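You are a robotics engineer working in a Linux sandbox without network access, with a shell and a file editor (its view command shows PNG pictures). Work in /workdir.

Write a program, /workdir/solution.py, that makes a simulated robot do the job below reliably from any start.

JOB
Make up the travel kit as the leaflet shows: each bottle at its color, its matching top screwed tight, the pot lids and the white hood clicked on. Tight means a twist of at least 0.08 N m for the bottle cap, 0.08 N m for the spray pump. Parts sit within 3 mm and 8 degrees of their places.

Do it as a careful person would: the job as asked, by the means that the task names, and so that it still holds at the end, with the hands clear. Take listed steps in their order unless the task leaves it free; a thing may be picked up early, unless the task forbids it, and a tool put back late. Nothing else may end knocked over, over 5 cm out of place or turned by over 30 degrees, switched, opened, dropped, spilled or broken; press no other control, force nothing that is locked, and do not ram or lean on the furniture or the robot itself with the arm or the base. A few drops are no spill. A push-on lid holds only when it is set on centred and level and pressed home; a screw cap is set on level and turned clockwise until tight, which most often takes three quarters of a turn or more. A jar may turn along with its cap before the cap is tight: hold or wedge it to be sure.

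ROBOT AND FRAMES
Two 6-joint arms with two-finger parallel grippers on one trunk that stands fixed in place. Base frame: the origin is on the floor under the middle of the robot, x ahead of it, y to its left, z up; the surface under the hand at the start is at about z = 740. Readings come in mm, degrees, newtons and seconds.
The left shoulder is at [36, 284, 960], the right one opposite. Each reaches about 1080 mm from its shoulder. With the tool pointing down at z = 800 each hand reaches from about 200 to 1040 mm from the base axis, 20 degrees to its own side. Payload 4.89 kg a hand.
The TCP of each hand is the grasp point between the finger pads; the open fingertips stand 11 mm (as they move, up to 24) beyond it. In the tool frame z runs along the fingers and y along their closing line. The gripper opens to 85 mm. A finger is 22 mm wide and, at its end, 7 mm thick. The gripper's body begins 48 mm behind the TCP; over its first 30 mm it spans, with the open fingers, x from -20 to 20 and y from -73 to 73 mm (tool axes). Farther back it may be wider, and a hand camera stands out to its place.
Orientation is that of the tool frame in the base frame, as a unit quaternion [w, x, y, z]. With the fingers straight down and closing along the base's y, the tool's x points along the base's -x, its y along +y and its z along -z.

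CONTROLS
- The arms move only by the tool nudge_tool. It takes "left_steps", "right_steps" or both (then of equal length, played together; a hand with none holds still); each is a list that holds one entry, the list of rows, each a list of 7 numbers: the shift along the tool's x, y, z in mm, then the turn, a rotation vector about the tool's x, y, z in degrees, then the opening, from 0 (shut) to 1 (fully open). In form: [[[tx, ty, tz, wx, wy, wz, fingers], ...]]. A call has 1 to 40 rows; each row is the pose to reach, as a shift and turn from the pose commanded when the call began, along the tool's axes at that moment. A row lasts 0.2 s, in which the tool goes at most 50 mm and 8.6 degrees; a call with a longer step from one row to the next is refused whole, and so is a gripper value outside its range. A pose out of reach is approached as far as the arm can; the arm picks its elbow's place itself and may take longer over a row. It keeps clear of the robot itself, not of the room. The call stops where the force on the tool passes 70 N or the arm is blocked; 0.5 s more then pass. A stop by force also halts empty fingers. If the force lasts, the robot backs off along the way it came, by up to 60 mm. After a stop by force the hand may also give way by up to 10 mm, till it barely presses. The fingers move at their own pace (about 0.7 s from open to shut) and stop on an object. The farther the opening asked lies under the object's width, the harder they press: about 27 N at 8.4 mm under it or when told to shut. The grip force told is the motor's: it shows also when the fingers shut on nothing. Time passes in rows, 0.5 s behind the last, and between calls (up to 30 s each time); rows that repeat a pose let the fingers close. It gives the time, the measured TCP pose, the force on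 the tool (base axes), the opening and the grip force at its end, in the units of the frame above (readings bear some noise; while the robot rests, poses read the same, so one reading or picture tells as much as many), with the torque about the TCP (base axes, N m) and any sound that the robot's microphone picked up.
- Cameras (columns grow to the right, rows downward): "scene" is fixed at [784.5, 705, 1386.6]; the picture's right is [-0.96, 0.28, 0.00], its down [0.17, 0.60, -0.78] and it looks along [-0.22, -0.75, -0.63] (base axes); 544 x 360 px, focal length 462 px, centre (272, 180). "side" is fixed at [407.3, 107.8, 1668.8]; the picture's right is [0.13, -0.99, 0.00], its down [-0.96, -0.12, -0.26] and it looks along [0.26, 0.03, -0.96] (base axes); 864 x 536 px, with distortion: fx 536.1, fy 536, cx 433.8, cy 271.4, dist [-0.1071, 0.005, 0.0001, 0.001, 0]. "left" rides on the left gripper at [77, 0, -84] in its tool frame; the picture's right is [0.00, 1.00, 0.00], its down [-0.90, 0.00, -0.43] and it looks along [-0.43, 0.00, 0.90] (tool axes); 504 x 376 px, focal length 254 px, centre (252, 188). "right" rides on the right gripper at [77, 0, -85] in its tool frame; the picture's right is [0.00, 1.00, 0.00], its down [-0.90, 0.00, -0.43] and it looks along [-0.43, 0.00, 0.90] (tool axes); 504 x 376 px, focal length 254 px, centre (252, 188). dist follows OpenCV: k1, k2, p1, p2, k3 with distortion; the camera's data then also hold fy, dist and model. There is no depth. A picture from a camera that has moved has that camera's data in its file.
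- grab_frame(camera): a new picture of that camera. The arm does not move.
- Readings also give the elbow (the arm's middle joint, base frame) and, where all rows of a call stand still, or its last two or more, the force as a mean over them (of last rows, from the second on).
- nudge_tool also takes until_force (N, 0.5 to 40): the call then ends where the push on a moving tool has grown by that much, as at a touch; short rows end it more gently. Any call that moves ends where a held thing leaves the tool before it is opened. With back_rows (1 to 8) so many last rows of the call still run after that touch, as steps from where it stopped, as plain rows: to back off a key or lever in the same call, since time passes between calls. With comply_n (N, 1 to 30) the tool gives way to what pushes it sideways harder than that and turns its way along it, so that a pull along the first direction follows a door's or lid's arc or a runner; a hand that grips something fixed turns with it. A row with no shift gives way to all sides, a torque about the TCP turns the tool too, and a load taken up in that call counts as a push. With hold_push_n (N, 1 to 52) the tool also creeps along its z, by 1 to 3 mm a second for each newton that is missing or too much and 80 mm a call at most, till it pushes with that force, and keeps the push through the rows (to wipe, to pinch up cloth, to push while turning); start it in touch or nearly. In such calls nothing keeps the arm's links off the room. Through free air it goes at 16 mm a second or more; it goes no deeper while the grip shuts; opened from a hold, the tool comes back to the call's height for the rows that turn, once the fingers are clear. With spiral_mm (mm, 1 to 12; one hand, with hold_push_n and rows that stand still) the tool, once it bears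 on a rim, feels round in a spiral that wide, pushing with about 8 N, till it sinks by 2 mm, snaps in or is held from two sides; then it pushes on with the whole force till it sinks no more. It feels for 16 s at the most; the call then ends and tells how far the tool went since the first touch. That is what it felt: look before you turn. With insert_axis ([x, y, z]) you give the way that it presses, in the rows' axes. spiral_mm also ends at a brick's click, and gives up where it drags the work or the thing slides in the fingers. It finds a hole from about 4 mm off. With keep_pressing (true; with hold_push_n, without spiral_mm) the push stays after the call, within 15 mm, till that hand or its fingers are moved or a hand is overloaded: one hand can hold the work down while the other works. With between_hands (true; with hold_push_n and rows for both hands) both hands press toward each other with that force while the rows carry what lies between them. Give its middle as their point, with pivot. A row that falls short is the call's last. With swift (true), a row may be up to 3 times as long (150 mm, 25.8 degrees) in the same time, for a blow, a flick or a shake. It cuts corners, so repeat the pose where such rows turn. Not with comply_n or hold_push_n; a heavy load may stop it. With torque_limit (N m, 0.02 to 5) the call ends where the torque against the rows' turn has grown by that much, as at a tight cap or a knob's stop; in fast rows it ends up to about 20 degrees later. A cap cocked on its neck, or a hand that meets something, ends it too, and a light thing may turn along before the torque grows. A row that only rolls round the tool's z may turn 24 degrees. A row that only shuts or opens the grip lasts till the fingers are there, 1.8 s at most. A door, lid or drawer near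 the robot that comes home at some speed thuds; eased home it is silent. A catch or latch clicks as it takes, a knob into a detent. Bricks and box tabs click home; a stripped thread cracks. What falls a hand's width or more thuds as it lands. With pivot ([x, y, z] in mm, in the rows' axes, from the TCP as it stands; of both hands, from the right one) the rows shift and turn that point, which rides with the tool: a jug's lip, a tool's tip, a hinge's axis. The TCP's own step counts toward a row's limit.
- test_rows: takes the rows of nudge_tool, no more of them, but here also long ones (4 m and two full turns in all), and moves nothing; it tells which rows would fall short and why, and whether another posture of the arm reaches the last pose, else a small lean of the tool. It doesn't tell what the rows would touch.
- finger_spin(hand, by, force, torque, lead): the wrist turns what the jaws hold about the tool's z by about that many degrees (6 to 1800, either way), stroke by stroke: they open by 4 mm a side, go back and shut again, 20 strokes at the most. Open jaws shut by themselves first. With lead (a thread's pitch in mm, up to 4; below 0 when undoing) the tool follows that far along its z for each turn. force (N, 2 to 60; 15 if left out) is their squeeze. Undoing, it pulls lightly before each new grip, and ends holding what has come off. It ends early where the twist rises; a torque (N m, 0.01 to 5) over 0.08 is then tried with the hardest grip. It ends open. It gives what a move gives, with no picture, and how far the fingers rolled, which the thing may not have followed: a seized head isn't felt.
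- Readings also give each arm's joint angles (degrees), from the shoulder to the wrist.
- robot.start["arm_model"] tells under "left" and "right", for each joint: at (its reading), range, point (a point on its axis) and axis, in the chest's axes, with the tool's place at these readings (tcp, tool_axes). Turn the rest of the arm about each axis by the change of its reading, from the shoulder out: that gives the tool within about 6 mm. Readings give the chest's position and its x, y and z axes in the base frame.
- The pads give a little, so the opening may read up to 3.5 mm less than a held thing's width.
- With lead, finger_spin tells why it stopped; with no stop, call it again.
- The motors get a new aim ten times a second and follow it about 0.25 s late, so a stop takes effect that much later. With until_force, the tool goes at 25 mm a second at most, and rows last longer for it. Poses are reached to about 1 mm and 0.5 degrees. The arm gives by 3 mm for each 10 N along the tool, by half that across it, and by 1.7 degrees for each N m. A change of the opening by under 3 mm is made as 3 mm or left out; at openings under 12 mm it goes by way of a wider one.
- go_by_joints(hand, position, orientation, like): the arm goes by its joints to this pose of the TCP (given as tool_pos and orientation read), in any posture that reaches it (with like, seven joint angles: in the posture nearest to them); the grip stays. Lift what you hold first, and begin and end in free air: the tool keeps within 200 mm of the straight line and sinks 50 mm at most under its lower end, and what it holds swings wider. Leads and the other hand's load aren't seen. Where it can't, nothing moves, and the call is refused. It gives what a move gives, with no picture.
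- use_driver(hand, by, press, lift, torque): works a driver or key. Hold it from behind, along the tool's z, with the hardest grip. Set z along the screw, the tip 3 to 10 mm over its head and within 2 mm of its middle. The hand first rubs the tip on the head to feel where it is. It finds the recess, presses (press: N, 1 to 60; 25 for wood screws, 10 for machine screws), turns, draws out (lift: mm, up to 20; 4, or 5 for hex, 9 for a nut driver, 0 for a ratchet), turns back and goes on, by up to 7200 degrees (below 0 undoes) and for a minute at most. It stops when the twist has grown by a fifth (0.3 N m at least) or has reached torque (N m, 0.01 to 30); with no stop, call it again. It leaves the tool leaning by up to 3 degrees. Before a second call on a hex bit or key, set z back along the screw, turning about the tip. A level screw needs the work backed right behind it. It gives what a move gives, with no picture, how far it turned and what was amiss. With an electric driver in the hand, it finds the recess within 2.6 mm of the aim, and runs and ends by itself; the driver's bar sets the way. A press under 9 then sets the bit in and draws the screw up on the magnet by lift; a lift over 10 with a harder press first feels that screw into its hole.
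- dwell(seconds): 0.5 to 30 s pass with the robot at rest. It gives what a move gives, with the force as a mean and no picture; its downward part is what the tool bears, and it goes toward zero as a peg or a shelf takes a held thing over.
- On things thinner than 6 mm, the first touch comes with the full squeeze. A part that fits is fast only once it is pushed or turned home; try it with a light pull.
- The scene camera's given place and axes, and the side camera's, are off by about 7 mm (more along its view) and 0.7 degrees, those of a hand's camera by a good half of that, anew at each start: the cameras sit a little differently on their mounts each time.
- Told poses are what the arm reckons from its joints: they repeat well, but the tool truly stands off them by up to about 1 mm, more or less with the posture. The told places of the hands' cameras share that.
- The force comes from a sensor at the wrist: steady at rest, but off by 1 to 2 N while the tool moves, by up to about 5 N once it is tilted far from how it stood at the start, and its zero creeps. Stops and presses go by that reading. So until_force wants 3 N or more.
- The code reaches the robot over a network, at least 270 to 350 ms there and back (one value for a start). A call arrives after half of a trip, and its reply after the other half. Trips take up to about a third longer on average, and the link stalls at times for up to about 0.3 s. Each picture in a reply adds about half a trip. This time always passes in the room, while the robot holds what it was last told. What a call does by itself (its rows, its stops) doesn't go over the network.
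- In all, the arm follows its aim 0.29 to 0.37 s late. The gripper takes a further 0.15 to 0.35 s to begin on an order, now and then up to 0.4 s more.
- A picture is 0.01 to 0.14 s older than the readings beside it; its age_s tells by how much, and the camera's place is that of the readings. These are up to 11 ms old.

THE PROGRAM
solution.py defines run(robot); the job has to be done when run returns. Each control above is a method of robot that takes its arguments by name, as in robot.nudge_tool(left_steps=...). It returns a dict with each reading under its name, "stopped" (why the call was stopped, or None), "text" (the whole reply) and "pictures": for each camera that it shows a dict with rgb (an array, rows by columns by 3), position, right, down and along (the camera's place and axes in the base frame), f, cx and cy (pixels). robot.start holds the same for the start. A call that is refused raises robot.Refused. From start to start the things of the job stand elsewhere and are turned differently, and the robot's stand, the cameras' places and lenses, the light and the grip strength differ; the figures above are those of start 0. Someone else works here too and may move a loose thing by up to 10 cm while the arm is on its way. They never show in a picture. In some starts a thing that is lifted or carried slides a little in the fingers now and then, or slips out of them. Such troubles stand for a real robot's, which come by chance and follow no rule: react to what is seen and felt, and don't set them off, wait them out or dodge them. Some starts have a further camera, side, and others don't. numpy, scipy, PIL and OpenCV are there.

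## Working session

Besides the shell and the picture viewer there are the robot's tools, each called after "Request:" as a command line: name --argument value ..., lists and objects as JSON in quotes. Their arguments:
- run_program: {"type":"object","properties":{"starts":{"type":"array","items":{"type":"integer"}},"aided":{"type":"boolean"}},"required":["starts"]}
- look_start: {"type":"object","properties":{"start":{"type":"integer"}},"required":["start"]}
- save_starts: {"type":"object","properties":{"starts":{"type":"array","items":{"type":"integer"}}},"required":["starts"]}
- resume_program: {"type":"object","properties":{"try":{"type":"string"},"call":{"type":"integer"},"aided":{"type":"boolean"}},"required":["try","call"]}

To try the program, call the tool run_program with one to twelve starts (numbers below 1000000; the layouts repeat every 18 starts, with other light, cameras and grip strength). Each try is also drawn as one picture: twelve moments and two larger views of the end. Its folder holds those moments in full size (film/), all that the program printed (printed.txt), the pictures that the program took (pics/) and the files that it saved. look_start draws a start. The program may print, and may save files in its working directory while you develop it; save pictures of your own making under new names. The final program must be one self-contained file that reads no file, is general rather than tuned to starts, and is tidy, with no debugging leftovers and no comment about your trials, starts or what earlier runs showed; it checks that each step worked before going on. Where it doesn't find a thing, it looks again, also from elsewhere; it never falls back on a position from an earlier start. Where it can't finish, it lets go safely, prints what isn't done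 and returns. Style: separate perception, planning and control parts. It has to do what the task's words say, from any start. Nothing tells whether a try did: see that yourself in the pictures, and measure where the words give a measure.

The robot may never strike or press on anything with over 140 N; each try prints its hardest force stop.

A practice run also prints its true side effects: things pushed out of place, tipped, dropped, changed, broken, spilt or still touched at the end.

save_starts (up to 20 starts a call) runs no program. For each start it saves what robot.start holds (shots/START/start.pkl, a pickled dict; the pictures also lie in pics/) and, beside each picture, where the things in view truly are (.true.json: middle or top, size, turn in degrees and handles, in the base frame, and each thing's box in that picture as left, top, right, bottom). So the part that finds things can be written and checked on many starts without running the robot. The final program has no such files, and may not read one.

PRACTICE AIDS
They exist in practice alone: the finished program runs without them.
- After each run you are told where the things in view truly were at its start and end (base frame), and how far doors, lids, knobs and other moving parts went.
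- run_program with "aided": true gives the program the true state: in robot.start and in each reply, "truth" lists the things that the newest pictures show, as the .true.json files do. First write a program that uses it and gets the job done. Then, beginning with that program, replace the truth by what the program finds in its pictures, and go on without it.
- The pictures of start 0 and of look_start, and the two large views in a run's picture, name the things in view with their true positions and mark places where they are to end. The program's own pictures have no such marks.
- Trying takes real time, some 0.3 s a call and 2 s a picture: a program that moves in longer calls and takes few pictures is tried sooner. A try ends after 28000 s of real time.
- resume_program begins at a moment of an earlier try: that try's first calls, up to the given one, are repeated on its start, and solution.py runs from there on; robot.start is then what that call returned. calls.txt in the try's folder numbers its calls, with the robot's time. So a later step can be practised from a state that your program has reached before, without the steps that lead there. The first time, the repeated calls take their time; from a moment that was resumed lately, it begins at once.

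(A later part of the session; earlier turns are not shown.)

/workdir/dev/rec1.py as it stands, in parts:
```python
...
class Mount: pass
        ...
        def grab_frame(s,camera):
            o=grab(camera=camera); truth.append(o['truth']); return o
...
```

Request:
run_program --starts '[168,169,170,171,172,173,174,175,176,177,178,179]'

```text
start 168: the program ran to its end; ended at 948 s after 358 calls; force stops 0; side effects: none; picture: runs/034_start168/film.png
truly, at the start (base frame, mm): square shampoo bottle middle [892.0, 65.0, 779.0], turned -135.0 degrees; square lotion bottle middle [779.0, 71.0, 779.0], turned -128.0 degrees; square spray bottle middle [830.0, 34.0, 779.0], turned 119.0 degrees; little pot middle [732.0, 185.0, 753.0], turned -27.0 degrees; little pot middle [671.0, 110.0, 753.0], turned 72.0 degrees; little funnel middle [804.0, 210.0, 762.0], turned -108.0 degrees; bottle cap middle [598.0, 89.0, 748.0], turned -159.0 degrees; bottle cap middle [624.0, 25.0, 748.0], turned -4.0 degrees; spray pump middle [614.0, -217.0, 788.0], turned -135.0 degrees; pump hood middle [587.0, -45.0, 752.0], turned 104.0 degrees; pot lid middle [519.0, -11.0, 746.0], turned 75.0 degrees; pot lid middle [539.0, -116.0, 746.0], turned -169.0 degrees; kit caddy middle [719.0, -42.0, 754.0], turned -135.0 degrees; travel kit leaflet middle [858.0, -181.0, 873.0], turned -135.0 degrees
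truly, at the end (base frame, mm): square shampoo bottle middle [775.0, -21.0, 785.0], turned -134.0 degrees; square lotion bottle middle [737.0, -60.0, 785.0], turned 133.0 degrees; square spray bottle middle [699.0, -98.0, 785.0], turned 134.0 degrees; little pot middle [660.0, -60.0, 771.0], turned -85.0 degrees; little pot middle [736.0, 18.0, 771.0], turned 20.0 degrees; little funnel middle [697.0, -20.0, 775.0], turned -79.0 degrees; bottle cap middle [775.0, -21.0, 821.0], turned 175.0 degrees; bottle cap middle [737.0, -60.0, 821.0], turned -148.0 degrees; spray pump middle [699.0, -98.0, 804.0], turned 159.0 degrees; pump hood middle [699.0, -98.0, 842.0], turned 101.0 degrees; pot lid middle [736.0, 18.0, 784.0], turned -38.0 degrees; pot lid middle [660.0, -60.0, 784.0], turned 107.0 degrees
funnel: stopped in row 11 (left hand): the held thing left the tool
funnel: the funnel is not where it was
The travel kit is made up.

start 169: the program ran to its end; ended at 817 s after 308 calls; force stops 0; side effects: none; picture: runs/034_start169/film.png
truly, at the start (base frame, mm): square shampoo bottle middle [839.0, 30.0, 779.0], turned -119.0 degrees; square lotion bottle middle [759.0, 20.0, 779.0], turned -126.0 degrees; square spray bottle middle [805.0, -35.0, 779.0], turned -131.0 degrees; little pot middle [661.0, 86.0, 753.0], turned 180.0 degrees; little pot middle [614.0, 14.0, 753.0], turned -71.0 degrees; little funnel middle [779.0, 214.0, 762.0], turned 12.0 degrees; bottle cap middle [563.0, -158.0, 748.0], turned -132.0 degrees; bottle cap middle [541.0, 43.0, 748.0], turned 92.0 degrees; spray pump middle [579.0, -252.0, 788.0], turned -135.0 degrees; pump hood middle [538.0, -200.0, 752.0], turned -139.0 degrees; pot lid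 middle [516.0, -107.0, 746.0], turned 66.0 degrees; pot lid middle [446.0, -41.0, 746.0], turned -13.0 degrees; travel kit leaflet middle [823.0, -216.0, 873.0], turned -135.0 degrees; kit caddy middle [684.0, -77.0, 754.0], turned -135.0 degrees
truly, at the end (base frame, mm): square shampoo bottle middle [739.0, -55.0, 785.0], turned 46.0 degrees; square lotion bottle middle [701.0, -94.0, 785.0], turned -45.0 degrees; square spray bottle middle [664.0, -133.0, 785.0], turned 45.0 degrees; little pot middle [625.0, -92.0, 771.0], turned 38.0 degrees; little pot middle [700.0, -16.0, 771.0], turned 141.0 degrees; little funnel middle [662.0, -54.0, 775.0], turned -4.0 degrees; bottle cap middle [739.0, -55.0, 821.0], turned -95.0 degrees; bottle cap middle [701.0, -94.0, 821.0], turned -80.0 degrees; spray pump middle [664.0, -133.0, 804.0], turned -35.0 degrees; pump hood middle [664.0, -133.0, 842.0], turned -115.0 degrees; pot lid middle [700.0, -16.0, 784.0], turned -50.0 degrees; pot lid middle [625.0, -92.0, 784.0], turned -66.0 degrees
The travel kit is made up.

start 170: the program ran to its end; ended at 832 s after 307 calls; force stops 0; side effects: none; picture: runs/034_start170/film.png
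truly, at the start (base frame, mm): square shampoo bottle middle [840.0, 112.0, 779.0], turned -151.0 degrees; square lotion bottle middle [776.0, 42.0, 779.0], turned -171.0 degrees; square spray bottle middle [858.0, -53.0, 779.0], turned -134.0 degrees; little pot middle [764.0, 124.0, 753.0], turned -146.0 degrees; little pot middle [660.0, 31.0, 753.0], turned 64.0 degrees; little funnel middle [693.0, 96.0, 762.0], turned 154.0 degrees; bottle cap middle [454.0, -112.0, 748.0], turned -50.0 degrees; bottle cap middle [870.0, 14.0, 748.0], turned 99.0 degrees; spray pump middle [597.0, -27.0, 753.0], turned 141.0 degrees; pump hood middle [631.0, -199.0, 752.0], turned 15.0 degrees; pot lid middle [527.0, -64.0, 746.0], turned 65.0 degrees; pot lid middle [506.0, -140.0, 746.0], turned 71.0 degrees; kit caddy middle [719.0, -112.0, 754.0], turned -135.0 degrees; travel kit leaflet middle [858.0, -252.0, 873.0], turned -135.0 degrees
truly, at the end (base frame, mm): square shampoo bottle middle [775.0, -92.0, 785.0], turned -45.0 degrees; square lotion bottle middle [736.0, -131.0, 785.0], turned 134.0 degrees; square spray bottle middle [698.0, -169.0, 785.0], turned 44.0 degrees; little pot middle [659.0, -130.0, 771.0], turned 113.0 degrees; little pot middle [736.0, -54.0, 771.0], turned -40.0 degrees; little funnel middle [696.0, -91.0, 775.0], turned 150.0 degrees; bottle cap middle [775.0, -92.0, 821.0], turned 157.0 degrees; bottle cap middle [736.0, -131.0, 821.0], turned 130.0 degrees; spray pump middle [698.0, -169.0, 804.0], turned 115.0 degrees; pump hood middle [698.0, -169.0, 842.0], turned -73.0 degrees; pot lid middle [736.0, -54.0, 784.0], turned 0.0 degrees; pot lid middle [659.0, -130.0, 784.0], turned -56.0 degrees
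The travel kit is made up.

start 171: the program ran to its end; ended at 814 s after 303 calls; force stops 0; side effects: none; picture: runs/034_start171/film.png
truly, at the start (base frame, mm): square shampoo bottle middle [838.0, 136.0, 779.0], turned -131.0 degrees; square lotion bottle middle [787.0, 103.0, 779.0], turned -140.0 degrees; square spray bottle middle [817.0, 56.0, 779.0], turned -127.0 degrees; little pot middle [677.0, 130.0, 753.0], turned -179.0 degrees; little pot middle [592.0, 161.0, 753.0], turned -69.0 degrees; little funnel middle [741.0, 200.0, 762.0], turned 155.0 degrees; bottle cap middle [540.0, 14.0, 748.0], turned -73.0 degrees; bottle cap middle [504.0, 52.0, 748.0], turned 17.0 degrees; spray pump middle [566.0, -62.0, 753.0], turned 179.0 degrees; pump hood middle [617.0, -121.0, 752.0], turned -148.0 degrees; pot lid middle [582.0, 70.0, 746.0], turned -170.0 degrees; pot lid middle [450.0, -16.0, 746.0], turned 23.0 degrees; travel kit leaflet middle [813.0, -140.0, 873.0], turned -136.0 degrees; kit caddy middle [684.0, -6.0, 754.0], turned -135.0 degrees; filter cap middle [983.0, 307.0, 884.0], turned -70.0 degrees; lint basket middle [983.0, 307.0, 883.0], turned -135.0 degrees
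truly, at the end (base frame, mm): square shampoo bottle middle [740.0, 14.0, 785.0], turned -46.0 degrees; square lotion bottle middle [702.0, -24.0, 785.0], turned -46.0 degrees; square spray bottle middle [664.0, -62.0, 785.0], turned 44.0 degrees; little pot middle [701.0, 53.0, 771.0], turned 29.0 degrees; little pot middle [624.0, -23.0, 771.0], turned 133.0 degrees; little funnel middle [662.0, 15.0, 775.0], turned 44.0 degrees; bottle cap middle [740.0, 14.0, 821.0], turned -43.0 degrees; bottle cap middle [702.0, -24.0, 821.0], turned 14.0 degrees; spray pump middle [664.0, -62.0, 804.0], turned 124.0 degrees; pump hood middle [664.0, -62.0, 842.0], turned 125.0 degrees; pot lid middle [701.0, 53.0, 784.0], turned 82.0 degrees; pot lid middle [624.0, -23.0, 784.0], turned -64.0 degrees
The travel kit is made up.

start 172: the program ran to its end; ended at 930 s after 330 calls; force stops 0; side effects: none; picture: runs/034_start172/film.png
truly, at the start (base frame, mm): square shampoo bottle middle [764.0, 51.0, 779.0], turned 66.0 degrees; square lotion bottle middle [556.0, 40.0, 779.0], turned -52.0 degrees; square spray bottle middle [691.0, 35.0, 779.0], turned 47.0 degrees; little pot middle [639.0, 100.0, 753.0], turned -158.0 degrees; little pot middle [588.0, 144.0, 753.0], turned -33.0 degrees; little funnel middle [758.0, 180.0, 762.0], turned 162.0 degrees; bottle cap middle [489.0, -123.0, 748.0], turned -86.0 degrees; bottle cap middle [507.0, -42.0, 748.0], turned 178.0 degrees; spray pump middle [502.0, -188.0, 753.0], turned -134.0 degrees; pump hood middle [545.0, -187.0, 752.0], turned -126.0 degrees; pot lid middle [461.0, 22.0, 746.0], turned 84.0 degrees; pot lid middle [406.0, -107.0, 746.0], turned 88.0 degrees; travel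 kit leaflet middle [748.0, -225.0, 873.0], turned -135.0 degrees; kit caddy middle [613.0, -77.0, 754.0], turned -135.0 degrees; filter cap middle [912.0, 236.0, 884.0], turned -70.0 degrees; scrap tray middle [841.0, 123.0, 753.0], turned -135.0 degrees
truly, at the end (base frame, mm): square shampoo bottle middle [670.0, -56.0, 785.0], turned 135.0 degrees; square lotion bottle middle [631.0, -94.0, 785.0], turned 136.0 degrees; square spray bottle middle [593.0, -132.0, 785.0], turned -134.0 degrees; little pot middle [629.0, -17.0, 771.0], turned 37.0 degrees; little pot middle [553.0, -92.0, 771.0], turned -33.0 degrees; little funnel middle [592.0, -55.0, 775.0], turned -12.0 degrees; bottle cap middle [670.0, -56.0, 821.0], turned 19.0 degrees; bottle cap middle [631.0, -94.0, 821.0], turned -178.0 degrees; spray pump middle [593.0, -132.0, 804.0], turned 113.0 degrees; pump hood middle [593.0, -132.0, 842.0], turned 154.0 degrees; pot lid middle [629.0, -17.0, 784.0], turned 14.0 degrees; pot lid middle [553.0, -92.0, 784.0], turned 86.0 degrees
The travel kit is made up.

start 173: the program ran to its end; ended at 1035 s after 430 calls; force stops 0; side effects: none; picture: runs/034_start173/film.png
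truly, at the start (base frame, mm): square shampoo bottle middle [864.0, -21.0, 779.0], turned -120.0 degrees; square lotion bottle middle [732.0, 47.0, 779.0], turned -72.0 degrees; square spray bottle middle [768.0, -16.0, 779.0], turned -104.0 degrees; little pot middle [681.0, 83.0, 753.0], turned 35.0 degrees; little pot middle [653.0, -6.0, 753.0], turned 154.0 degrees; little funnel middle [792.0, 123.0, 762.0], turned -167.0 degrees; bottle cap middle [481.0, -110.0, 748.0], turned 151.0 degrees; bottle cap middle [531.0, -220.0, 748.0], turned 78.0 degrees; spray pump middle [579.0, -323.0, 788.0], turned -135.0 degrees; pump hood middle [645.0, -286.0, 752.0], turned -136.0 degrees; pot lid middle [527.0, -70.0, 746.0], turned -94.0 degrees; pot lid middle [463.0, -184.0, 746.0], turned -148.0 degrees; travel kit leaflet middle [823.0, -287.0, 873.0], turned -135.0 degrees; kit caddy middle [684.0, -148.0, 754.0], turned -135.0 degrees; scrap tray middle [912.0, 52.0, 753.0], turned -135.0 degrees
truly, at the end (base frame, mm): square shampoo bottle middle [739.0, -128.0, 785.0], turned -45.0 degrees; square lotion bottle middle [701.0, -166.0, 785.0], turned 45.0 degrees; square spray bottle middle [664.0, -204.0, 785.0], turned 135.0 degrees; little pot middle [624.0, -164.0, 771.0], turned 54.0 degrees; little pot middle [700.0, -89.0, 771.0], turned 28.0 degrees; little funnel middle [661.0, -127.0, 775.0], turned 32.0 degrees; bottle cap middle [911.0, -43.0, 754.0], turned -22.0 degrees; bottle cap middle [701.0, -166.0, 821.0], turned -75.0 degrees; spray pump middle [664.0, -204.0, 804.0], turned -54.0 degrees; pump hood middle [664.0, -204.0, 842.0], turned -163.0 degrees; pot lid middle [701.0, -89.0, 785.0], turned -149.0 degrees; pot lid middle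 [624.0, -164.0, 784.0], turned 116.0 degrees
teal cap: the teal cap is not where it was
teal cap: there is no room for the hand above the teal cap
teal cap: there is no room for the hand above the teal cap
teal cap: there is no room for the hand above the teal cap
teal cap: there is no room for the hand above the teal cap
teal cap: there is no room for the hand above the teal cap
teal cap: there is no room for the hand above the teal cap
teal cap: there is no room for the hand above the teal cap
teal cap: there is no room for the hand above the teal cap
teal cap: there is no room for the hand above the teal cap
Not done: teal cap

start 174: the program ran to its end; ended at 832 s after 307 calls; force stops 0; side effects: none; picture: runs/034_start174/film.png
truly, at the start (base frame, mm): square shampoo bottle middle [829.0, -19.0, 779.0], turned -35.0 degrees; square lotion bottle middle [723.0, -8.0, 779.0], turned 123.0 degrees; square spray bottle middle [784.0, -63.0, 779.0], turned -38.0 degrees; little pot middle [736.0, 95.0, 753.0], turned -156.0 degrees; little pot middle [632.0, -55.0, 753.0], turned -38.0 degrees; little funnel middle [799.0, 45.0, 762.0], turned 47.0 degrees; bottle cap middle [546.0, -230.0, 748.0], turned -61.0 degrees; bottle cap middle [666.0, 37.0, 748.0], turned -153.0 degrees; spray pump middle [618.0, -242.0, 753.0], turned -119.0 degrees; pump hood middle [648.0, -275.0, 752.0], turned -147.0 degrees; pot lid middle [495.0, -107.0, 746.0], turned -153.0 degrees; pot lid middle [447.0, -174.0, 746.0], turned -159.0 degrees; travel kit leaflet middle [821.0, -296.0, 873.0], turned -136.0 degrees; kit caddy middle [684.0, -148.0, 754.0], turned -135.0 degrees
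truly, at the end (base frame, mm): square shampoo bottle middle [740.0, -127.0, 785.0], turned -136.0 degrees; square lotion bottle middle [701.0, -165.0, 785.0], turned -137.0 degrees; square spray bottle middle [664.0, -203.0, 785.0], turned 134.0 degrees; little pot middle [624.0, -163.0, 771.0], turned 50.0 degrees; little pot middle [701.0, -87.0, 771.0], turned 152.0 degrees; little funnel middle [662.0, -125.0, 775.0], turned -67.0 degrees; bottle cap middle [740.0, -127.0, 821.0], turned -155.0 degrees; bottle cap middle [701.0, -165.0, 821.0], turned -34.0 degrees; spray pump middle [664.0, -203.0, 804.0], turned 65.0 degrees; pump hood middle [664.0, -203.0, 842.0], turned -84.0 degrees; pot lid middle [701.0, -87.0, 784.0], turned 110.0 degrees; pot lid middle [624.0, -163.0, 784.0], turned 26.0 degrees
The travel kit is made up.

start 175: the program ran to its end; ended at 782 s after 302 calls; force stops 0; side effects: none; picture: runs/034_start175/film.png
truly, at the start (base frame, mm): square shampoo bottle middle [721.0, 108.0, 779.0], turned -133.0 degrees; square lotion bottle middle [616.0, 96.0, 779.0], turned -149.0 degrees; square spray bottle middle [667.0, 48.0, 779.0], turned -127.0 degrees; little pot middle [546.0, 151.0, 753.0], turned -127.0 degrees; little pot middle [465.0, 109.0, 753.0], turned -124.0 degrees; little funnel middle [605.0, 270.0, 762.0], turned -172.0 degrees; bottle cap middle [454.0, -93.0, 748.0], turned 0.0 degrees; bottle cap middle [394.0, -32.0, 748.0], turned 27.0 degrees; spray pump middle [346.0, -110.0, 753.0], turned 169.0 degrees; pump hood middle [482.0, -144.0, 752.0], turned -134.0 degrees; pot lid middle [418.0, 40.0, 746.0], turned 163.0 degrees; pot lid middle [343.0, 15.0, 746.0], turned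 68.0 degrees; travel kit leaflet middle [681.0, -145.0, 873.0], turned -135.0 degrees; kit caddy middle [542.0, -6.0, 754.0], turned -135.0 degrees; filter cap middle [842.0, 307.0, 884.0], turned -70.0 degrees; scrap tray middle [771.0, 194.0, 753.0], turned -135.0 degrees
truly, at the end (base frame, mm): square shampoo bottle middle [599.0, 14.0, 785.0], turned -47.0 degrees; square lotion bottle middle [560.0, -24.0, 785.0], turned -45.0 degrees; square spray bottle middle [522.0, -62.0, 785.0], turned -136.0 degrees; little pot middle [559.0, 54.0, 771.0], turned 112.0 degrees; little pot middle [483.0, -22.0, 771.0], turned -2.0 degrees; little funnel middle [520.0, 16.0, 775.0], turned 46.0 degrees; bottle cap middle [599.0, 14.0, 821.0], turned 127.0 degrees; bottle cap middle [560.0, -24.0, 821.0], turned 161.0 degrees; spray pump middle [522.0, -62.0, 804.0], turned 171.0 degrees; pump hood middle [522.0, -62.0, 842.0], turned 128.0 degrees; pot lid middle [559.0, 54.0, 785.0], turned -168.0 degrees; pot lid middle [483.0, -22.0, 785.0], turned -43.0 degrees
The travel kit is made up.

start 176: the program ran to its end; ended at 825 s after 301 calls; force stops 0; side effects: none; picture: runs/034_start176/film.png
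truly, at the start (base frame, mm): square shampoo bottle middle [745.0, 96.0, 779.0], turned -133.0 degrees; square lotion bottle middle [647.0, 78.0, 779.0], turned -147.0 degrees; square spray bottle middle [718.0, 21.0, 779.0], turned -151.0 degrees; little pot middle [622.0, 169.0, 753.0], turned -96.0 degrees; little pot middle [583.0, 105.0, 753.0], turned -98.0 degrees; little funnel middle [698.0, 128.0, 762.0], turned -135.0 degrees; bottle cap middle [386.0, -25.0, 748.0], turned -32.0 degrees; bottle cap middle [372.0, -76.0, 748.0], turned -138.0 degrees; spray pump middle [510.0, 145.0, 753.0], turned 146.0 degrees; pump hood middle [464.0, -152.0, 752.0], turned -111.0 degrees; pot lid middle [456.0, 37.0, 746.0], turned 56.0 degrees; pot lid middle [405.0, -129.0, 746.0], turned -19.0 degrees; travel kit leaflet middle [717.0, -181.0, 873.0], turned -135.0 degrees; filter cap middle [877.0, 272.0, 884.0], turned -70.0 degrees; kit caddy middle [578.0, -42.0, 754.0], turned -135.0 degrees; scrap tray middle [806.0, 158.0, 753.0], turned -135.0 degrees
truly, at the end (base frame, mm): square shampoo bottle middle [634.0, -21.0, 785.0], turned -136.0 degrees; square lotion bottle middle [595.0, -59.0, 785.0], turned 45.0 degrees; square spray bottle middle [557.0, -98.0, 785.0], turned 45.0 degrees; little pot middle [518.0, -57.0, 771.0], turned 159.0 degrees; little pot middle [594.0, 19.0, 771.0], turned 138.0 degrees; little funnel middle [556.0, -19.0, 775.0], turned 174.0 degrees; bottle cap middle [634.0, -21.0, 821.0], turned -111.0 degrees; bottle cap middle [595.0, -59.0, 821.0], turned 90.0 degrees; spray pump middle [557.0, -98.0, 804.0], turned 70.0 degrees; pump hood middle [557.0, -98.0, 842.0], turned -106.0 degrees; pot lid middle [594.0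, 19.0, 784.0], turned -67.0 degrees; pot lid middle [518.0, -57.0, 784.0], turned -102.0 degrees
The travel kit is made up.

start 177: the program ran to its end; ended at 811 s after 308 calls; force stops 0; side effects: none; picture: runs/034_start177/film.png
truly, at the start (base frame, mm): square shampoo bottle middle [811.0, 12.0, 779.0], turned -117.0 degrees; square lotion bottle middle [722.0, 61.0, 779.0], turned -39.0 degrees; square spray bottle middle [746.0, -19.0, 779.0], turned 168.0 degrees; little pot middle [643.0, 40.0, 753.0], turned -55.0 degrees; little pot middle [545.0, 31.0, 753.0], turned -159.0 degrees; little funnel middle [743.0, 138.0, 762.0], turned -160.0 degrees; bottle cap middle [422.0, -176.0, 748.0], turned 5.0 degrees; bottle cap middle [530.0, -203.0, 748.0], turned -161.0 degrees; spray pump middle [604.0, -31.0, 753.0], turned -70.0 degrees; pump hood middle [491.0, -159.0, 752.0], turned 116.0 degrees; pot lid middle [511.0, -99.0, 746.0], turned -123.0 degrees; pot lid middle [435.0, -84.0, 746.0], turned -44.0 degrees; kit caddy middle [648.0, -112.0, 754.0], turned -135.0 degrees; travel kit leaflet middle [788.0, -252.0, 873.0], turned -135.0 degrees; filter cap middle [948.0, 201.0, 884.0], turned -70.0 degrees; scrap tray middle [877.0, 88.0, 753.0], turned -135.0 degrees
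truly, at the end (base frame, mm): square shampoo bottle middle [704.0, -91.0, 785.0], turned -45.0 degrees; square lotion bottle middle [665.0, -130.0, 785.0], turned 135.0 degrees; square spray bottle middle [627.0, -168.0, 785.0], turned -46.0 degrees; little pot middle [664.0, -53.0, 771.0], turned 137.0 degrees; little pot middle [587.0, -128.0, 771.0], turned 93.0 degrees; little funnel middle [626.0, -90.0, 775.0], turned -13.0 degrees; bottle cap middle [704.0, -91.0, 821.0], turned -133.0 degrees; bottle cap middle [665.0, -130.0, 821.0], turned 78.0 degrees; spray pump middle [627.0, -168.0, 804.0], turned 115.0 degrees; pump hood middle [627.0, -168.0, 842.0], turned -21.0 degrees; pot lid middle [664.0, -53.0, 784.0], turned -129.0 degrees; pot lid middle [587.0, -128.0, 784.0], turned -120.0 degrees
The travel kit is made up.

start 178: the program ran to its end; ended at 838 s after 310 calls; force stops 0; side effects: none; picture: runs/034_start178/film.png
truly, at the start (base frame, mm): square shampoo bottle middle [775.0, 66.0, 779.0], turned -137.0 degrees; square lotion bottle middle [622.0, 96.0, 779.0], turned 26.0 degrees; square spray bottle middle [694.0, 14.0, 779.0], turned -127.0 degrees; little pot middle [686.0, 217.0, 753.0], turned 77.0 degrees; little pot middle [580.0, 144.0, 753.0], turned 12.0 degrees; little funnel middle [534.0, 47.0, 762.0], turned 165.0 degrees; bottle cap middle [394.0, -117.0, 748.0], turned -39.0 degrees; bottle cap middle [496.0, 107.0, 748.0], turned 74.0 degrees; spray pump middle [460.0, -159.0, 753.0], turned -68.0 degrees; pump hood middle [525.0, -183.0, 752.0], turned 106.0 degrees; pot lid middle [370.0, 15.0, 746.0], turned 52.0 degrees; pot lid middle [409.0, -39.0, 746.0], turned 93.0 degrees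; travel kit leaflet middle [717.0, -181.0, 873.0], turned -135.0 degrees; kit caddy middle [578.0, -42.0, 754.0], turned -135.0 degrees; filter cap middle [877.0, 272.0, 884.0], turned -70.0 degrees; lint basket middle [877.0, 272.0, 883.0], turned -135.0 degrees
truly, at the end (base frame, mm): square shampoo bottle middle [635.0, -21.0, 785.0], turned 45.0 degrees; square lotion bottle middle [596.0, -59.0, 785.0], turned -137.0 degrees; square spray bottle middle [558.0, -97.0, 785.0], turned 43.0 degrees; little pot middle [519.0, -57.0, 771.0], turned 52.0 degrees; little pot middle [596.0, 18.0, 771.0], turned -153.0 degrees; little funnel middle [557.0, -19.0, 775.0], turned 128.0 degrees; bottle cap middle [635.0, -21.0, 821.0], turned 178.0 degrees; bottle cap middle [596.0, -59.0, 821.0], turned -96.0 degrees; spray pump middle [558.0, -97.0, 804.0], turned 116.0 degrees; pump hood middle [558.0, -97.0, 842.0], turned 58.0 degrees; pot lid middle [519.0, -57.0, 784.0], turned 18.0 degrees; pot lid middle [596.0, 18.0, 785.0], turned -27.0 degrees
The travel kit is made up.

start 179: the program ran to its end; ended at 802 s after 303 calls; force stops 0; side effects: none; picture: runs/034_start179/film.png
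truly, at the start (base frame, mm): square shampoo bottle middle [802.0, 38.0, 779.0], turned -119.0 degrees; square lotion bottle middle [680.0, 83.0, 779.0], turned 54.0 degrees; square spray bottle middle [737.0, 23.0, 779.0], turned -145.0 degrees; little pot middle [654.0, 150.0, 753.0], turned 144.0 degrees; little pot middle [544.0, 110.0, 753.0], turned -138.0 degrees; little funnel middle [568.0, 34.0, 762.0], turned 144.0 degrees; bottle cap middle [452.0, -220.0, 748.0], turned 50.0 degrees; bottle cap middle [520.0, -152.0, 748.0], turned 112.0 degrees; spray pump middle [411.0, -100.0, 753.0], turned -52.0 degrees; pump hood middle [546.0, -191.0, 752.0], turned -130.0 degrees; pot lid middle [463.0, -20.0, 746.0], turned 2.0 degrees; pot lid middle [364.0, -36.0, 746.0], turned -5.0 degrees; filter cap middle [912.0, 236.0, 884.0], turned -70.0 degrees; lint basket middle [912.0, 236.0, 883.0], turned -135.0 degrees; travel kit leaflet middle [752.0, -216.0, 873.0], turned -135.0 degrees; kit caddy middle [613.0, -77.0, 754.0], turned -135.0 degrees
truly, at the end (base frame, mm): square shampoo bottle middle [669.0, -56.0, 785.0], turned -45.0 degrees; square lotion bottle middle [631.0, -94.0, 785.0], turned 134.0 degrees; square spray bottle middle [593.0, -133.0, 785.0], turned 45.0 degrees; little pot middle [554.0, -92.0, 771.0], turned -26.0 degrees; little pot middle [631.0, -17.0, 771.0], turned 70.0 degrees; little funnel middle [591.0, -55.0, 775.0], turned -104.0 degrees; bottle cap middle [669.0, -56.0, 821.0], turned -157.0 degrees; bottle cap middle [631.0, -94.0, 821.0], turned 164.0 degrees; spray pump middle [593.0, -133.0, 804.0], turned 163.0 degrees; pump hood middle [593.0, -133.0, 842.0], turned 137.0 degrees; pot lid middle [631.0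, -17.0, 784.0], turned 120.0 degrees; pot lid middle [554.0, -92.0, 784.0], turned -45.0 degrees
The travel kit is made up.
```

View /workdir/runs/034_start173/film.png

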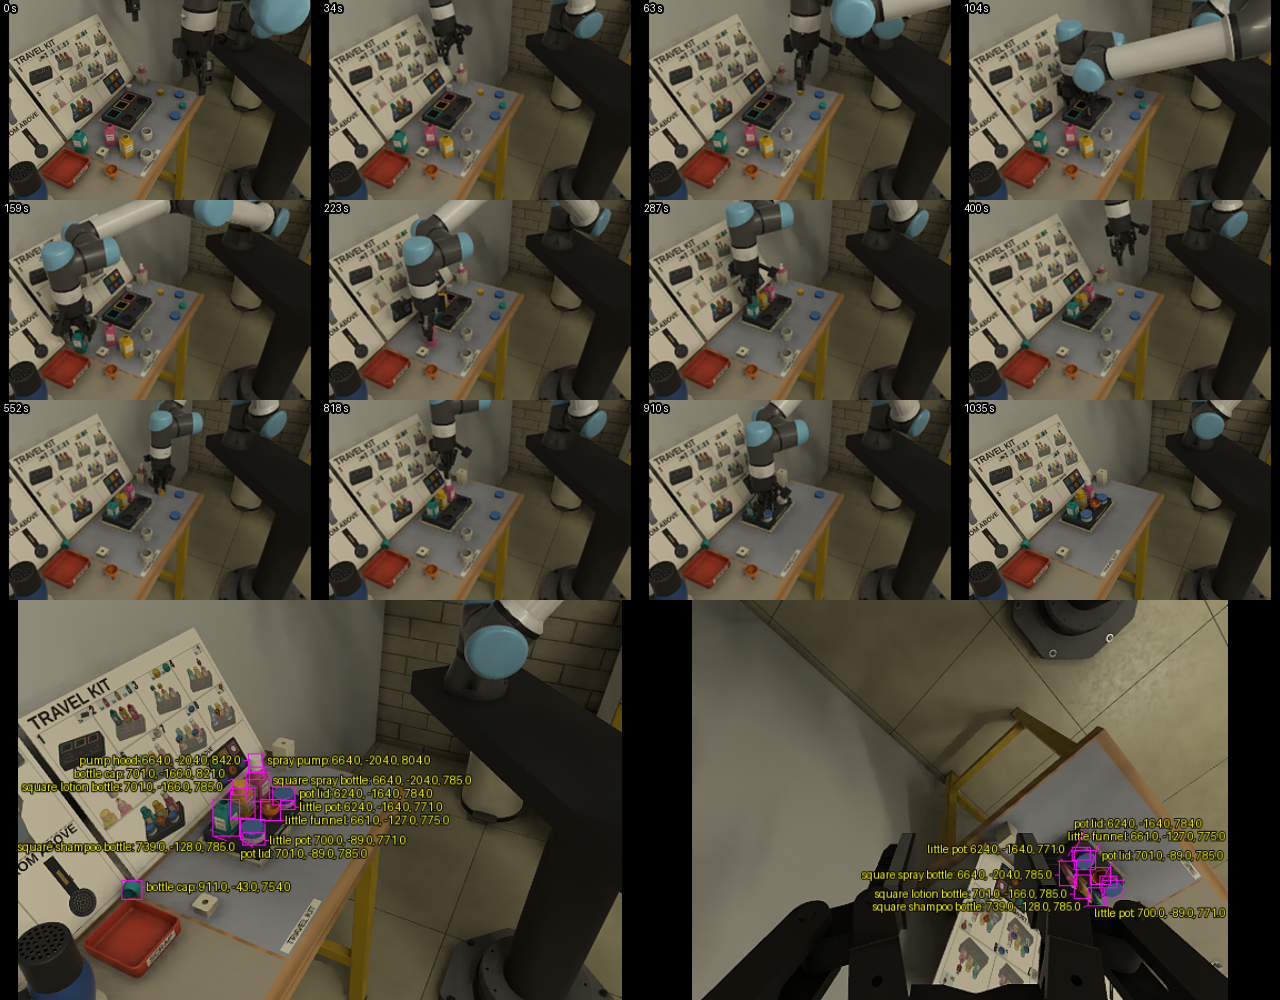

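```bash
cd /workdir/runs/034_start173; ls; ls pics | wc -l; sed -n 88,135p calls.txt | cut -c1-200; ls pics | grep png | sed -n 25,60p | tr '\n' ' '
```

```text
calls.txt
film
film.png
pics
printed.txt
solution.py
318
88 211.5 s nudge_tool
89 211.8 s grab_frame
90 217.7 s nudge_tool
91 218.0 s grab_frame
92 219.7 s nudge_tool
93 223.1 s nudge_tool
94 223.5 s grab_frame
95 226.1 s nudge_tool
96 226.5 s grab_frame
97 231.9 s nudge_tool
98 232.3 s grab_frame
99 234.0 s nudge_tool
100 235.6 s nudge_tool
101 239.9 s nudge_tool
102 241.6 s nudge_tool
103 243.2 s nudge_tool
104 243.6 s grab_frame
105 249.2 s nudge_tool
106 250.6 s nudge_tool
107 250.9 s grab_frame
108 252.5 s nudge_tool
109 255.8 s nudge_tool
110 256.1 s grab_frame
111 258.8 s nudge_tool
112 259.1 s grab_frame
113 263.4 s nudge_tool
114 263.8 s grab_frame
115 265.5 s nudge_tool
116 267.1 s nudge_tool
117 269.7 s nudge_tool
118 287.4 s nudge_tool
119 289.4 s nudge_tool
120 291.0 s nudge_tool
121 293.5 s nudge_tool
122 293.9 s grab_frame
123 295.5 s nudge_tool
124 299.7 s nudge_tool
125 300.1 s grab_frame
126 303.0 s nudge_tool
127 303.4 s grab_frame
128 306.6 s nudge_tool
129 307.0 s grab_frame
130 310.3 s nudge_tool
131 310.7 s grab_frame
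132 313.5 s nudge_tool
133 313.8 s grab_frame
134 317.1 s nudge_tool
135 317.5 s grab_frame
063_left.png 066_left.png 068_left.png 071_left.png 073_left.png 080_right.png 084_right.png 086_right.png 088_right.png 097_right.png 099_right.png 103_right.png 105_right.png 108_right.png 115_right.png 117_right.png 121_right.png 123_right.png 125_right.png 132_right.png 136_right.png 139_right.png 141_right.png 144_right.png 153_right.png 156_right.png 159_right.png 161_right.png 163_right.png 165_right.png 167_right.png 171_right.png 173_right.png 175_right.png 177_right.png 179_right.png 
```

```bash
cd /workdir/runs/034_start173; ls pics | grep png | tr '\n' ' ' | cut -c1-1500; echo; grep -n grab_frame calls.txt | awk '{print $1}' | cut -d: -f2 | tr '\n' ' ' | cut -c1-500; echo; cat pics/136_right.json | head -c 900
```

```text
000_left.png 000_right.png 000_scene.png 000_side.png 001_scene.png 002_left.png 003_right.png 007_right.png 010_right.png 012_right.png 015_right.png 018_right.png 020_right.png 025_right.png 029_right.png 036_left.png 039_left.png 041_left.png 044_left.png 047_left.png 049_left.png 054_left.png 058_left.png 060_left.png 063_left.png 066_left.png 068_left.png 071_left.png 073_left.png 080_right.png 084_right.png 086_right.png 088_right.png 097_right.png 099_right.png 103_right.png 105_right.png 108_right.png 115_right.png 117_right.png 121_right.png 123_right.png 125_right.png 132_right.png 136_right.png 139_right.png 141_right.png 144_right.png 153_right.png 156_right.png 159_right.png 161_right.png 163_right.png 165_right.png 167_right.png 171_right.png 173_right.png 175_right.png 177_right.png 179_right.png 182_right.png 185_right.png 187_right.png 189_right.png 192_right.png 194_right.png 196_right.png 199_right.png 201_right.png 204_right.png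 206_right.png 208_right.png 210_right.png 213_right.png 216_right.png 218_right.png 220_right.png 222_right.png 224_right.png 227_right.png 230_right.png 232_right.png 234_right.png 236_right.png 238_right.png 242_right.png 244_right.png 246_right.png 248_right.png 250_right.png 252_right.png 256_right.png 258_right.png 260_right.png 262_right.png 264_right.png 266_right.png 269_right.png 272_right.png 274_right.png 276_right.png 278_right.png 280_right.png 283_right.png 285_right.png 288_right.png 290_right.png 292_right.png 294_r

1 2 3 6 8 10 12 14 16 19 22 27 29 31 33 35 37 40 43 45 47 49 51 53 55 60 63 65 67 74 76 79 81 83 89 91 94 96 98 104 107 110 112 114 122 125 127 129 131 133 135 138 140 142 144 146 148 151 153 155 157 159 161 164 166 168 170 172 174 177 179 181 183 185 187 190 192 194 196 198 200 203 205 207 209 211 213 216 218 220 222 224 226 229 231 233 235 237 239 242 244 246 248 250 252 255 258 260 263 270 273 279 282 285 287 289 297 300 306 308 311 313 315 322 328 330 333 335 338 345 347 350 352 354 360 362 

{"position": [497.4, -35.2, 909.8], "right": [0.9721, -0.2345, -0.0008], "down": [-0.2114, -0.8778, 0.4298], "along": [-0.1015, -0.4177, -0.903], "f": 254.2, "cx": 252.0, "cy": 188.0, "age_s": 0.026}
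```

```bash
cd /workdir/runs/034_start173; python3 - <<'E'
import cv2,numpy as np
ims=[cv2.imread(f'pics/{n}_right.png') for n in ('136','139','141','144','153','156')]
ims=[cv2.resize((255*(i[60:330,110:400]/255)**.7).astype(np.uint8),None,fx=1.8,fy=1.8,interpolation=cv2.INTER_CUBIC) for i in ims]
cv2.imwrite('/workdir/tmp/o.png',np.vstack([np.hstack(ims[:3]),np.hstack(ims[3:])]))
E
```

```text
(no output)
```

View /workdir/tmp/o.png

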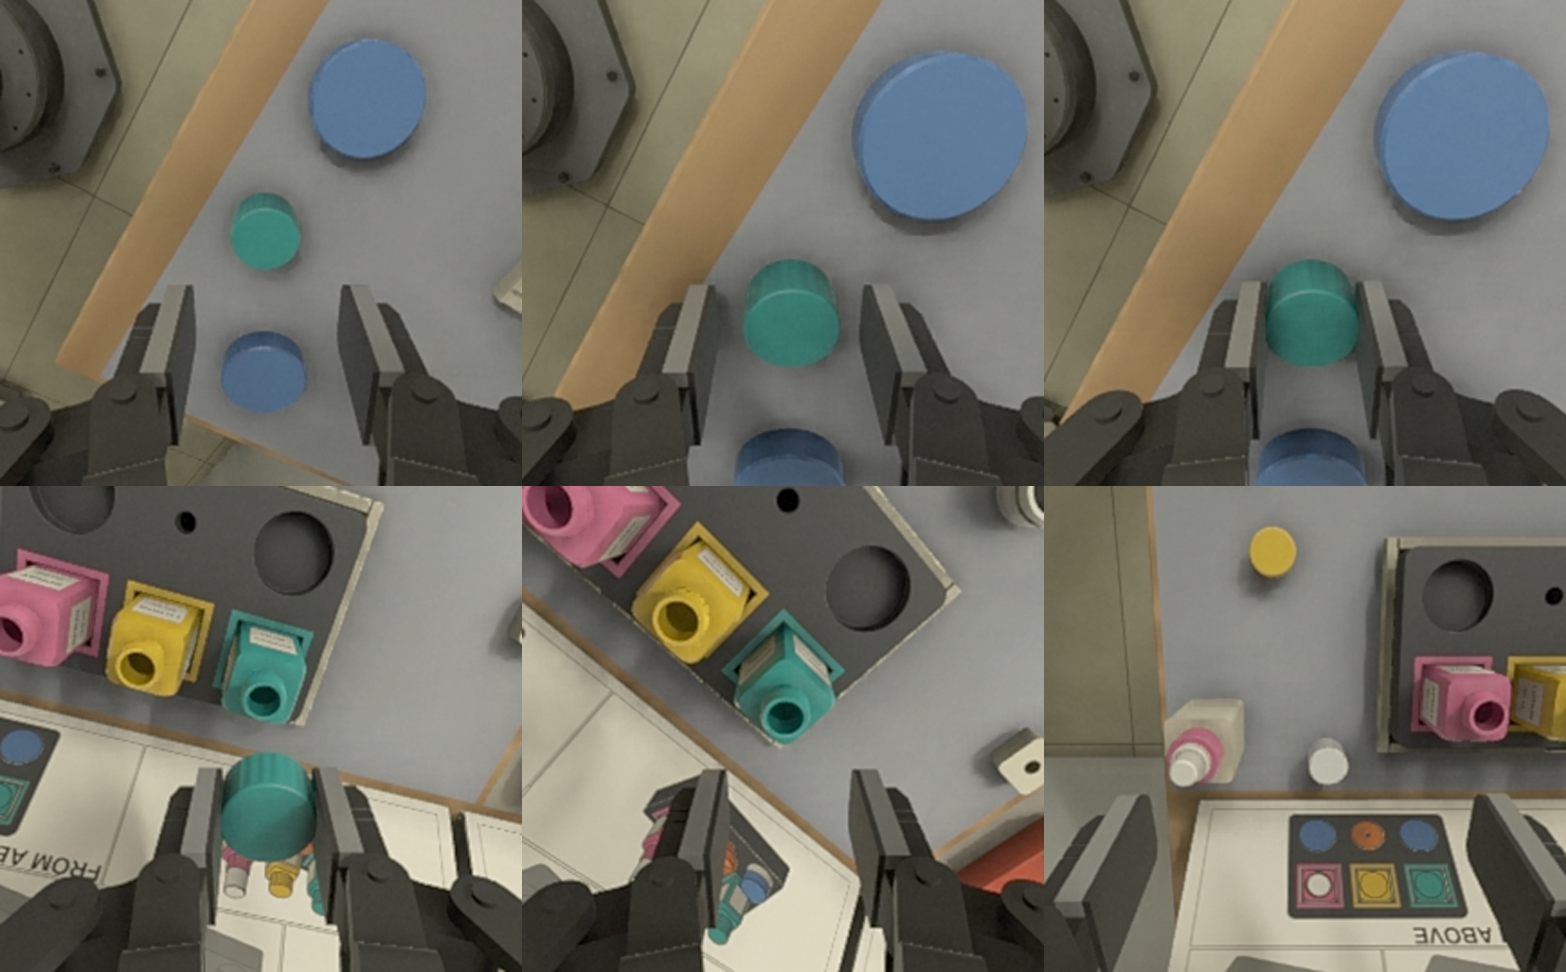

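```bash
cd /workdir; cp solution.py /tmp/solution_v6.py; cat > solution.py <<'E'
def run(robot):
    print(robot.start["text"][:1500])
    o=robot.grab_frame(camera="right")
    for t in o.get("truth",[]):
        if "cap" in t["name"] or "shampoo" in t["name"]: print(t)
    robot.grab_frame(camera="scene")
E
```

```text
(no output)
```

Request:
resume_program --try "034_start173" --call 117 --aided true

```text
start 173: the program ran to its end; ended at 271 s after 2 calls; force stops 0; side effects: tk shampoo top is still touched; picture: runs/035_start173/film.png
truly, at the start (base frame, mm): square shampoo bottle middle [864.0, -21.0, 779.0], turned -120.0 degrees; square lotion bottle middle [732.0, 47.0, 779.0], turned -72.0 degrees; square spray bottle middle [768.0, -16.0, 779.0], turned -104.0 degrees; little pot middle [681.0, 83.0, 753.0], turned 35.0 degrees; little pot middle [653.0, -6.0, 753.0], turned 154.0 degrees; little funnel middle [792.0, 123.0, 762.0], turned -167.0 degrees; bottle cap middle [481.0, -110.0, 748.0], turned 151.0 degrees; bottle cap middle [531.0, -220.0, 748.0], turned 78.0 degrees; spray pump middle [579.0, -323.0, 788.0], turned -135.0 degrees; pump hood middle [645.0, -286.0, 752.0], turned -136.0 degrees; pot lid middle [527.0, -70.0, 746.0], turned -94.0 degrees; pot lid middle [463.0, -184.0, 746.0], turned -148.0 degrees; travel kit leaflet middle [823.0, -287.0, 873.0], turned -135.0 degrees; kit caddy middle [684.0, -148.0, 754.0], turned -135.0 degrees; scrap tray middle [912.0, 52.0, 753.0], turned -135.0 degrees
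truly, at the end (base frame, mm): square shampoo bottle middle [739.0, -127.0, 785.0], turned -45.0 degrees; square lotion bottle middle [700.0, -166.0, 785.0], turned 45.0 degrees; square spray bottle middle [662.0, -204.0, 785.0], turned 135.0 degrees; little pot middle [681.0, 83.0, 753.0], turned 35.0 degrees; little pot middle [653.0, -6.0, 753.0], turned 154.0 degrees; little funnel middle [792.0, 123.0, 762.0], turned -167.0 degrees; bottle cap middle [737.0, -125.0, 833.0], turned -135.0 degrees; bottle cap middle [531.0, -220.0, 748.0], turned 78.0 degrees; spray pump middle [579.0, -323.0, 788.0], turned -135.0 degrees; pump hood middle [645.0, -286.0, 752.0], turned -136.0 degrees; pot lid middle [527.0, -70.0, 746.0], turned -94.0 degrees; pot lid middle [463.0, -184.0, 746.0], turned -148.0 degrees; kit caddy middle [683.0, -148.0, 754.0], turned -135.0 degrees; travel kit leaflet middle [823.0, -287.0, 873.0], turned -135.0 degrees; scrap tray middle [912.0, 52.0, 753.0], turned -135.0 degrees; filter cap middle [983.0, 165.0, 884.0], turned -70.0 degrees
time: 269.7
left_tool_pos: [351.5, 420.2, 1149.8]
left_orientation: [-0.001, 0.0, 1.0, 0.002]
left_wrist_force: [0.3, 0.1, 0.4]
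left_torque: [-0.02, 0.05, 0.01]
left_finger_gap: 85.1
left_gripper_force: 0.0
left_joint angles: [-27.2, -32.1, 0.0, 111.6, 79.5, 90.2, -27.2]
left_elbow: [-138.0, 310.2, 1320.2]
right_tool_pos: [737.3, -125.2, 850.0]
right_orientation: [-0.007, 0.254, 0.967, 0.004]
right_wrist_force: [0.6, -0.3, 1.7]
right_torque: [0.05, 0.1, 0.0]
right_finger_gap: 25.9
right_gripper_force: 31.4
right_joint angles: [12.8, 41.6, 0.0, 76.5, 117.5, 89.3, 42.3]
right_elbow: [334.0, -351.0, 1278.1]
right joints allow a turn about the tool's z of: [130.0, -210.0]
chest position: [-0.0, -0.2, 960.2]
chest axes: [[1.0, 0.0, 0.0], [0.0, 1.0, 0.0], [0.0, 0.0, 1.0]]
stopped in row 9 (right hand): the force on the tool changed by as much as was asked; the commanded pose now lies on the row's line, as far along as the tool got
{'name': 'square shampoo bottle', 'centre': [739.0, -127.0, 785.0], 'size': [34.0, 34.0, 78.0], 'yaw': -45.0, 'tilt': 0, 'foot_top_z': [746.0, 824.0]}
{'name': 'bottle cap', 'centre': [737.0, -125.0, 833.0], 'size': [27.0, 27.0, 17.0], 'yaw': -135.0, 'tilt': 1, 'foot_top_z': [824.0, 841.0]}
{'name': 'bottle cap', 'centre': [531.0, -220.0, 748.0], 'size': [27.0, 27.0, 17.0], 'yaw': 78.0, 'tilt': 0, 'foot_top_z': [740.0, 757.0]}
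{'name': 'filter cap', 'centre': [983.0, 165.0, 884.0], 'size': [59.0, 59.0, 52.0], 'yaw': -70.0, 'tilt': 0, 'foot_top_z': [858.0, 910.0]}
```

Request:
resume_program --try "034_start173" --call 118 --aided true

```text
start 173: the program ran to its end; ended at 289 s after 2 calls; force stops 0; side effects: tk shampoo top is still touched; picture: runs/036_start173/film.png
truly, at the start (base frame, mm): square shampoo bottle middle [864.0, -21.0, 779.0], turned -120.0 degrees; square lotion bottle middle [732.0, 47.0, 779.0], turned -72.0 degrees; square spray bottle middle [768.0, -16.0, 779.0], turned -104.0 degrees; little pot middle [681.0, 83.0, 753.0], turned 35.0 degrees; little pot middle [653.0, -6.0, 753.0], turned 154.0 degrees; little funnel middle [792.0, 123.0, 762.0], turned -167.0 degrees; bottle cap middle [481.0, -110.0, 748.0], turned 151.0 degrees; bottle cap middle [531.0, -220.0, 748.0], turned 78.0 degrees; spray pump middle [579.0, -323.0, 788.0], turned -135.0 degrees; pump hood middle [645.0, -286.0, 752.0], turned -136.0 degrees; pot lid middle [527.0, -70.0, 746.0], turned -94.0 degrees; pot lid middle [463.0, -184.0, 746.0], turned -148.0 degrees; travel kit leaflet middle [823.0, -287.0, 873.0], turned -135.0 degrees; kit caddy middle [684.0, -148.0, 754.0], turned -135.0 degrees; scrap tray middle [912.0, 52.0, 753.0], turned -135.0 degrees
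truly, at the end (base frame, mm): square shampoo bottle middle [739.0, -126.0, 785.0], turned -45.0 degrees; square lotion bottle middle [700.0, -166.0, 785.0], turned 45.0 degrees; square spray bottle middle [662.0, -204.0, 785.0], turned 135.0 degrees; little pot middle [681.0, 83.0, 753.0], turned 35.0 degrees; little pot middle [653.0, -6.0, 753.0], turned 154.0 degrees; little funnel middle [792.0, 123.0, 762.0], turned -167.0 degrees; bottle cap middle [737.0, -124.0, 832.0], turned -135.0 degrees; bottle cap middle [531.0, -220.0, 748.0], turned 78.0 degrees; spray pump middle [579.0, -323.0, 788.0], turned -135.0 degrees; pump hood middle [645.0, -286.0, 752.0], turned -136.0 degrees; pot lid middle [527.0, -70.0, 746.0], turned -94.0 degrees; pot lid middle [463.0, -184.0, 746.0], turned -148.0 degrees; kit caddy middle [683.0, -148.0, 754.0], turned -135.0 degrees; travel kit leaflet middle [823.0, -287.0, 873.0], turned -135.0 degrees; scrap tray middle [912.0, 52.0, 753.0], turned -135.0 degrees; filter cap middle [983.0, 165.0, 884.0], turned -70.0 degrees
time: 287.4
left_tool_pos: [351.3, 420.2, 1149.9]
left_orientation: [0.0, 0.0, 1.0, 0.002]
left_wrist_force: [0.0, 0.3, 0.4]
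left_mean force: [0.32, 0.26, 0.48]
left_torque: [-0.04, 0.02, 0.01]
left_finger_gap: 85.1
left_gripper_force: 0.1
left_joint angles: [-27.2, -32.1, 0.0, 111.6, 79.5, 90.2, -27.2]
left_elbow: [-137.9, 310.1, 1319.9]
right_tool_pos: [736.9, -123.8, 849.8]
right_orientation: [-0.004, 0.26, 0.965, 0.0]
right_wrist_force: [0.2, -1.9, 7.8]
right_mean force: [1.01, -0.67, 7.96]
right_torque: [-0.05, 0.06, -0.01]
right_finger_gap: 25.9
right_gripper_force: 31.2
right_joint angles: [13.1, 41.7, 0.0, 76.4, 117.7, 89.7, 43.3]
right_elbow: [334.1, -349.1, 1277.0]
right joints allow a turn about the tool's z of: [130.0, -210.0]
the right tool went since the first touch: [-0.1, 1.7, -0.1]
chest position: [-0.2, -0.2, 960.2]
chest axes: [[1.0, 0.0, 0.0002], [0.0, 1.0, 0.0], [-0.0002, 0.0, 1.0]]
{'name': 'square shampoo bottle', 'centre': [739.0, -127.0, 785.0], 'size': [34.0, 34.0, 78.0], 'yaw': -45.0, 'tilt': 1, 'foot_top_z': [746.0, 824.0]}
{'name': 'bottle cap', 'centre': [737.0, -124.0, 832.0], 'size': [27.0, 27.0, 17.0], 'yaw': -135.0, 'tilt': 1, 'foot_top_z': [824.0, 841.0]}
{'name': 'bottle cap', 'centre': [531.0, -220.0, 748.0], 'size': [27.0, 27.0, 17.0], 'yaw': 78.0, 'tilt': 0, 'foot_top_z': [740.0, 757.0]}
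{'name': 'filter cap', 'centre': [983.0, 165.0, 884.0], 'size': [59.0, 59.0, 52.0], 'yaw': -70.0, 'tilt': 0, 'foot_top_z': [858.0, 910.0]}
```

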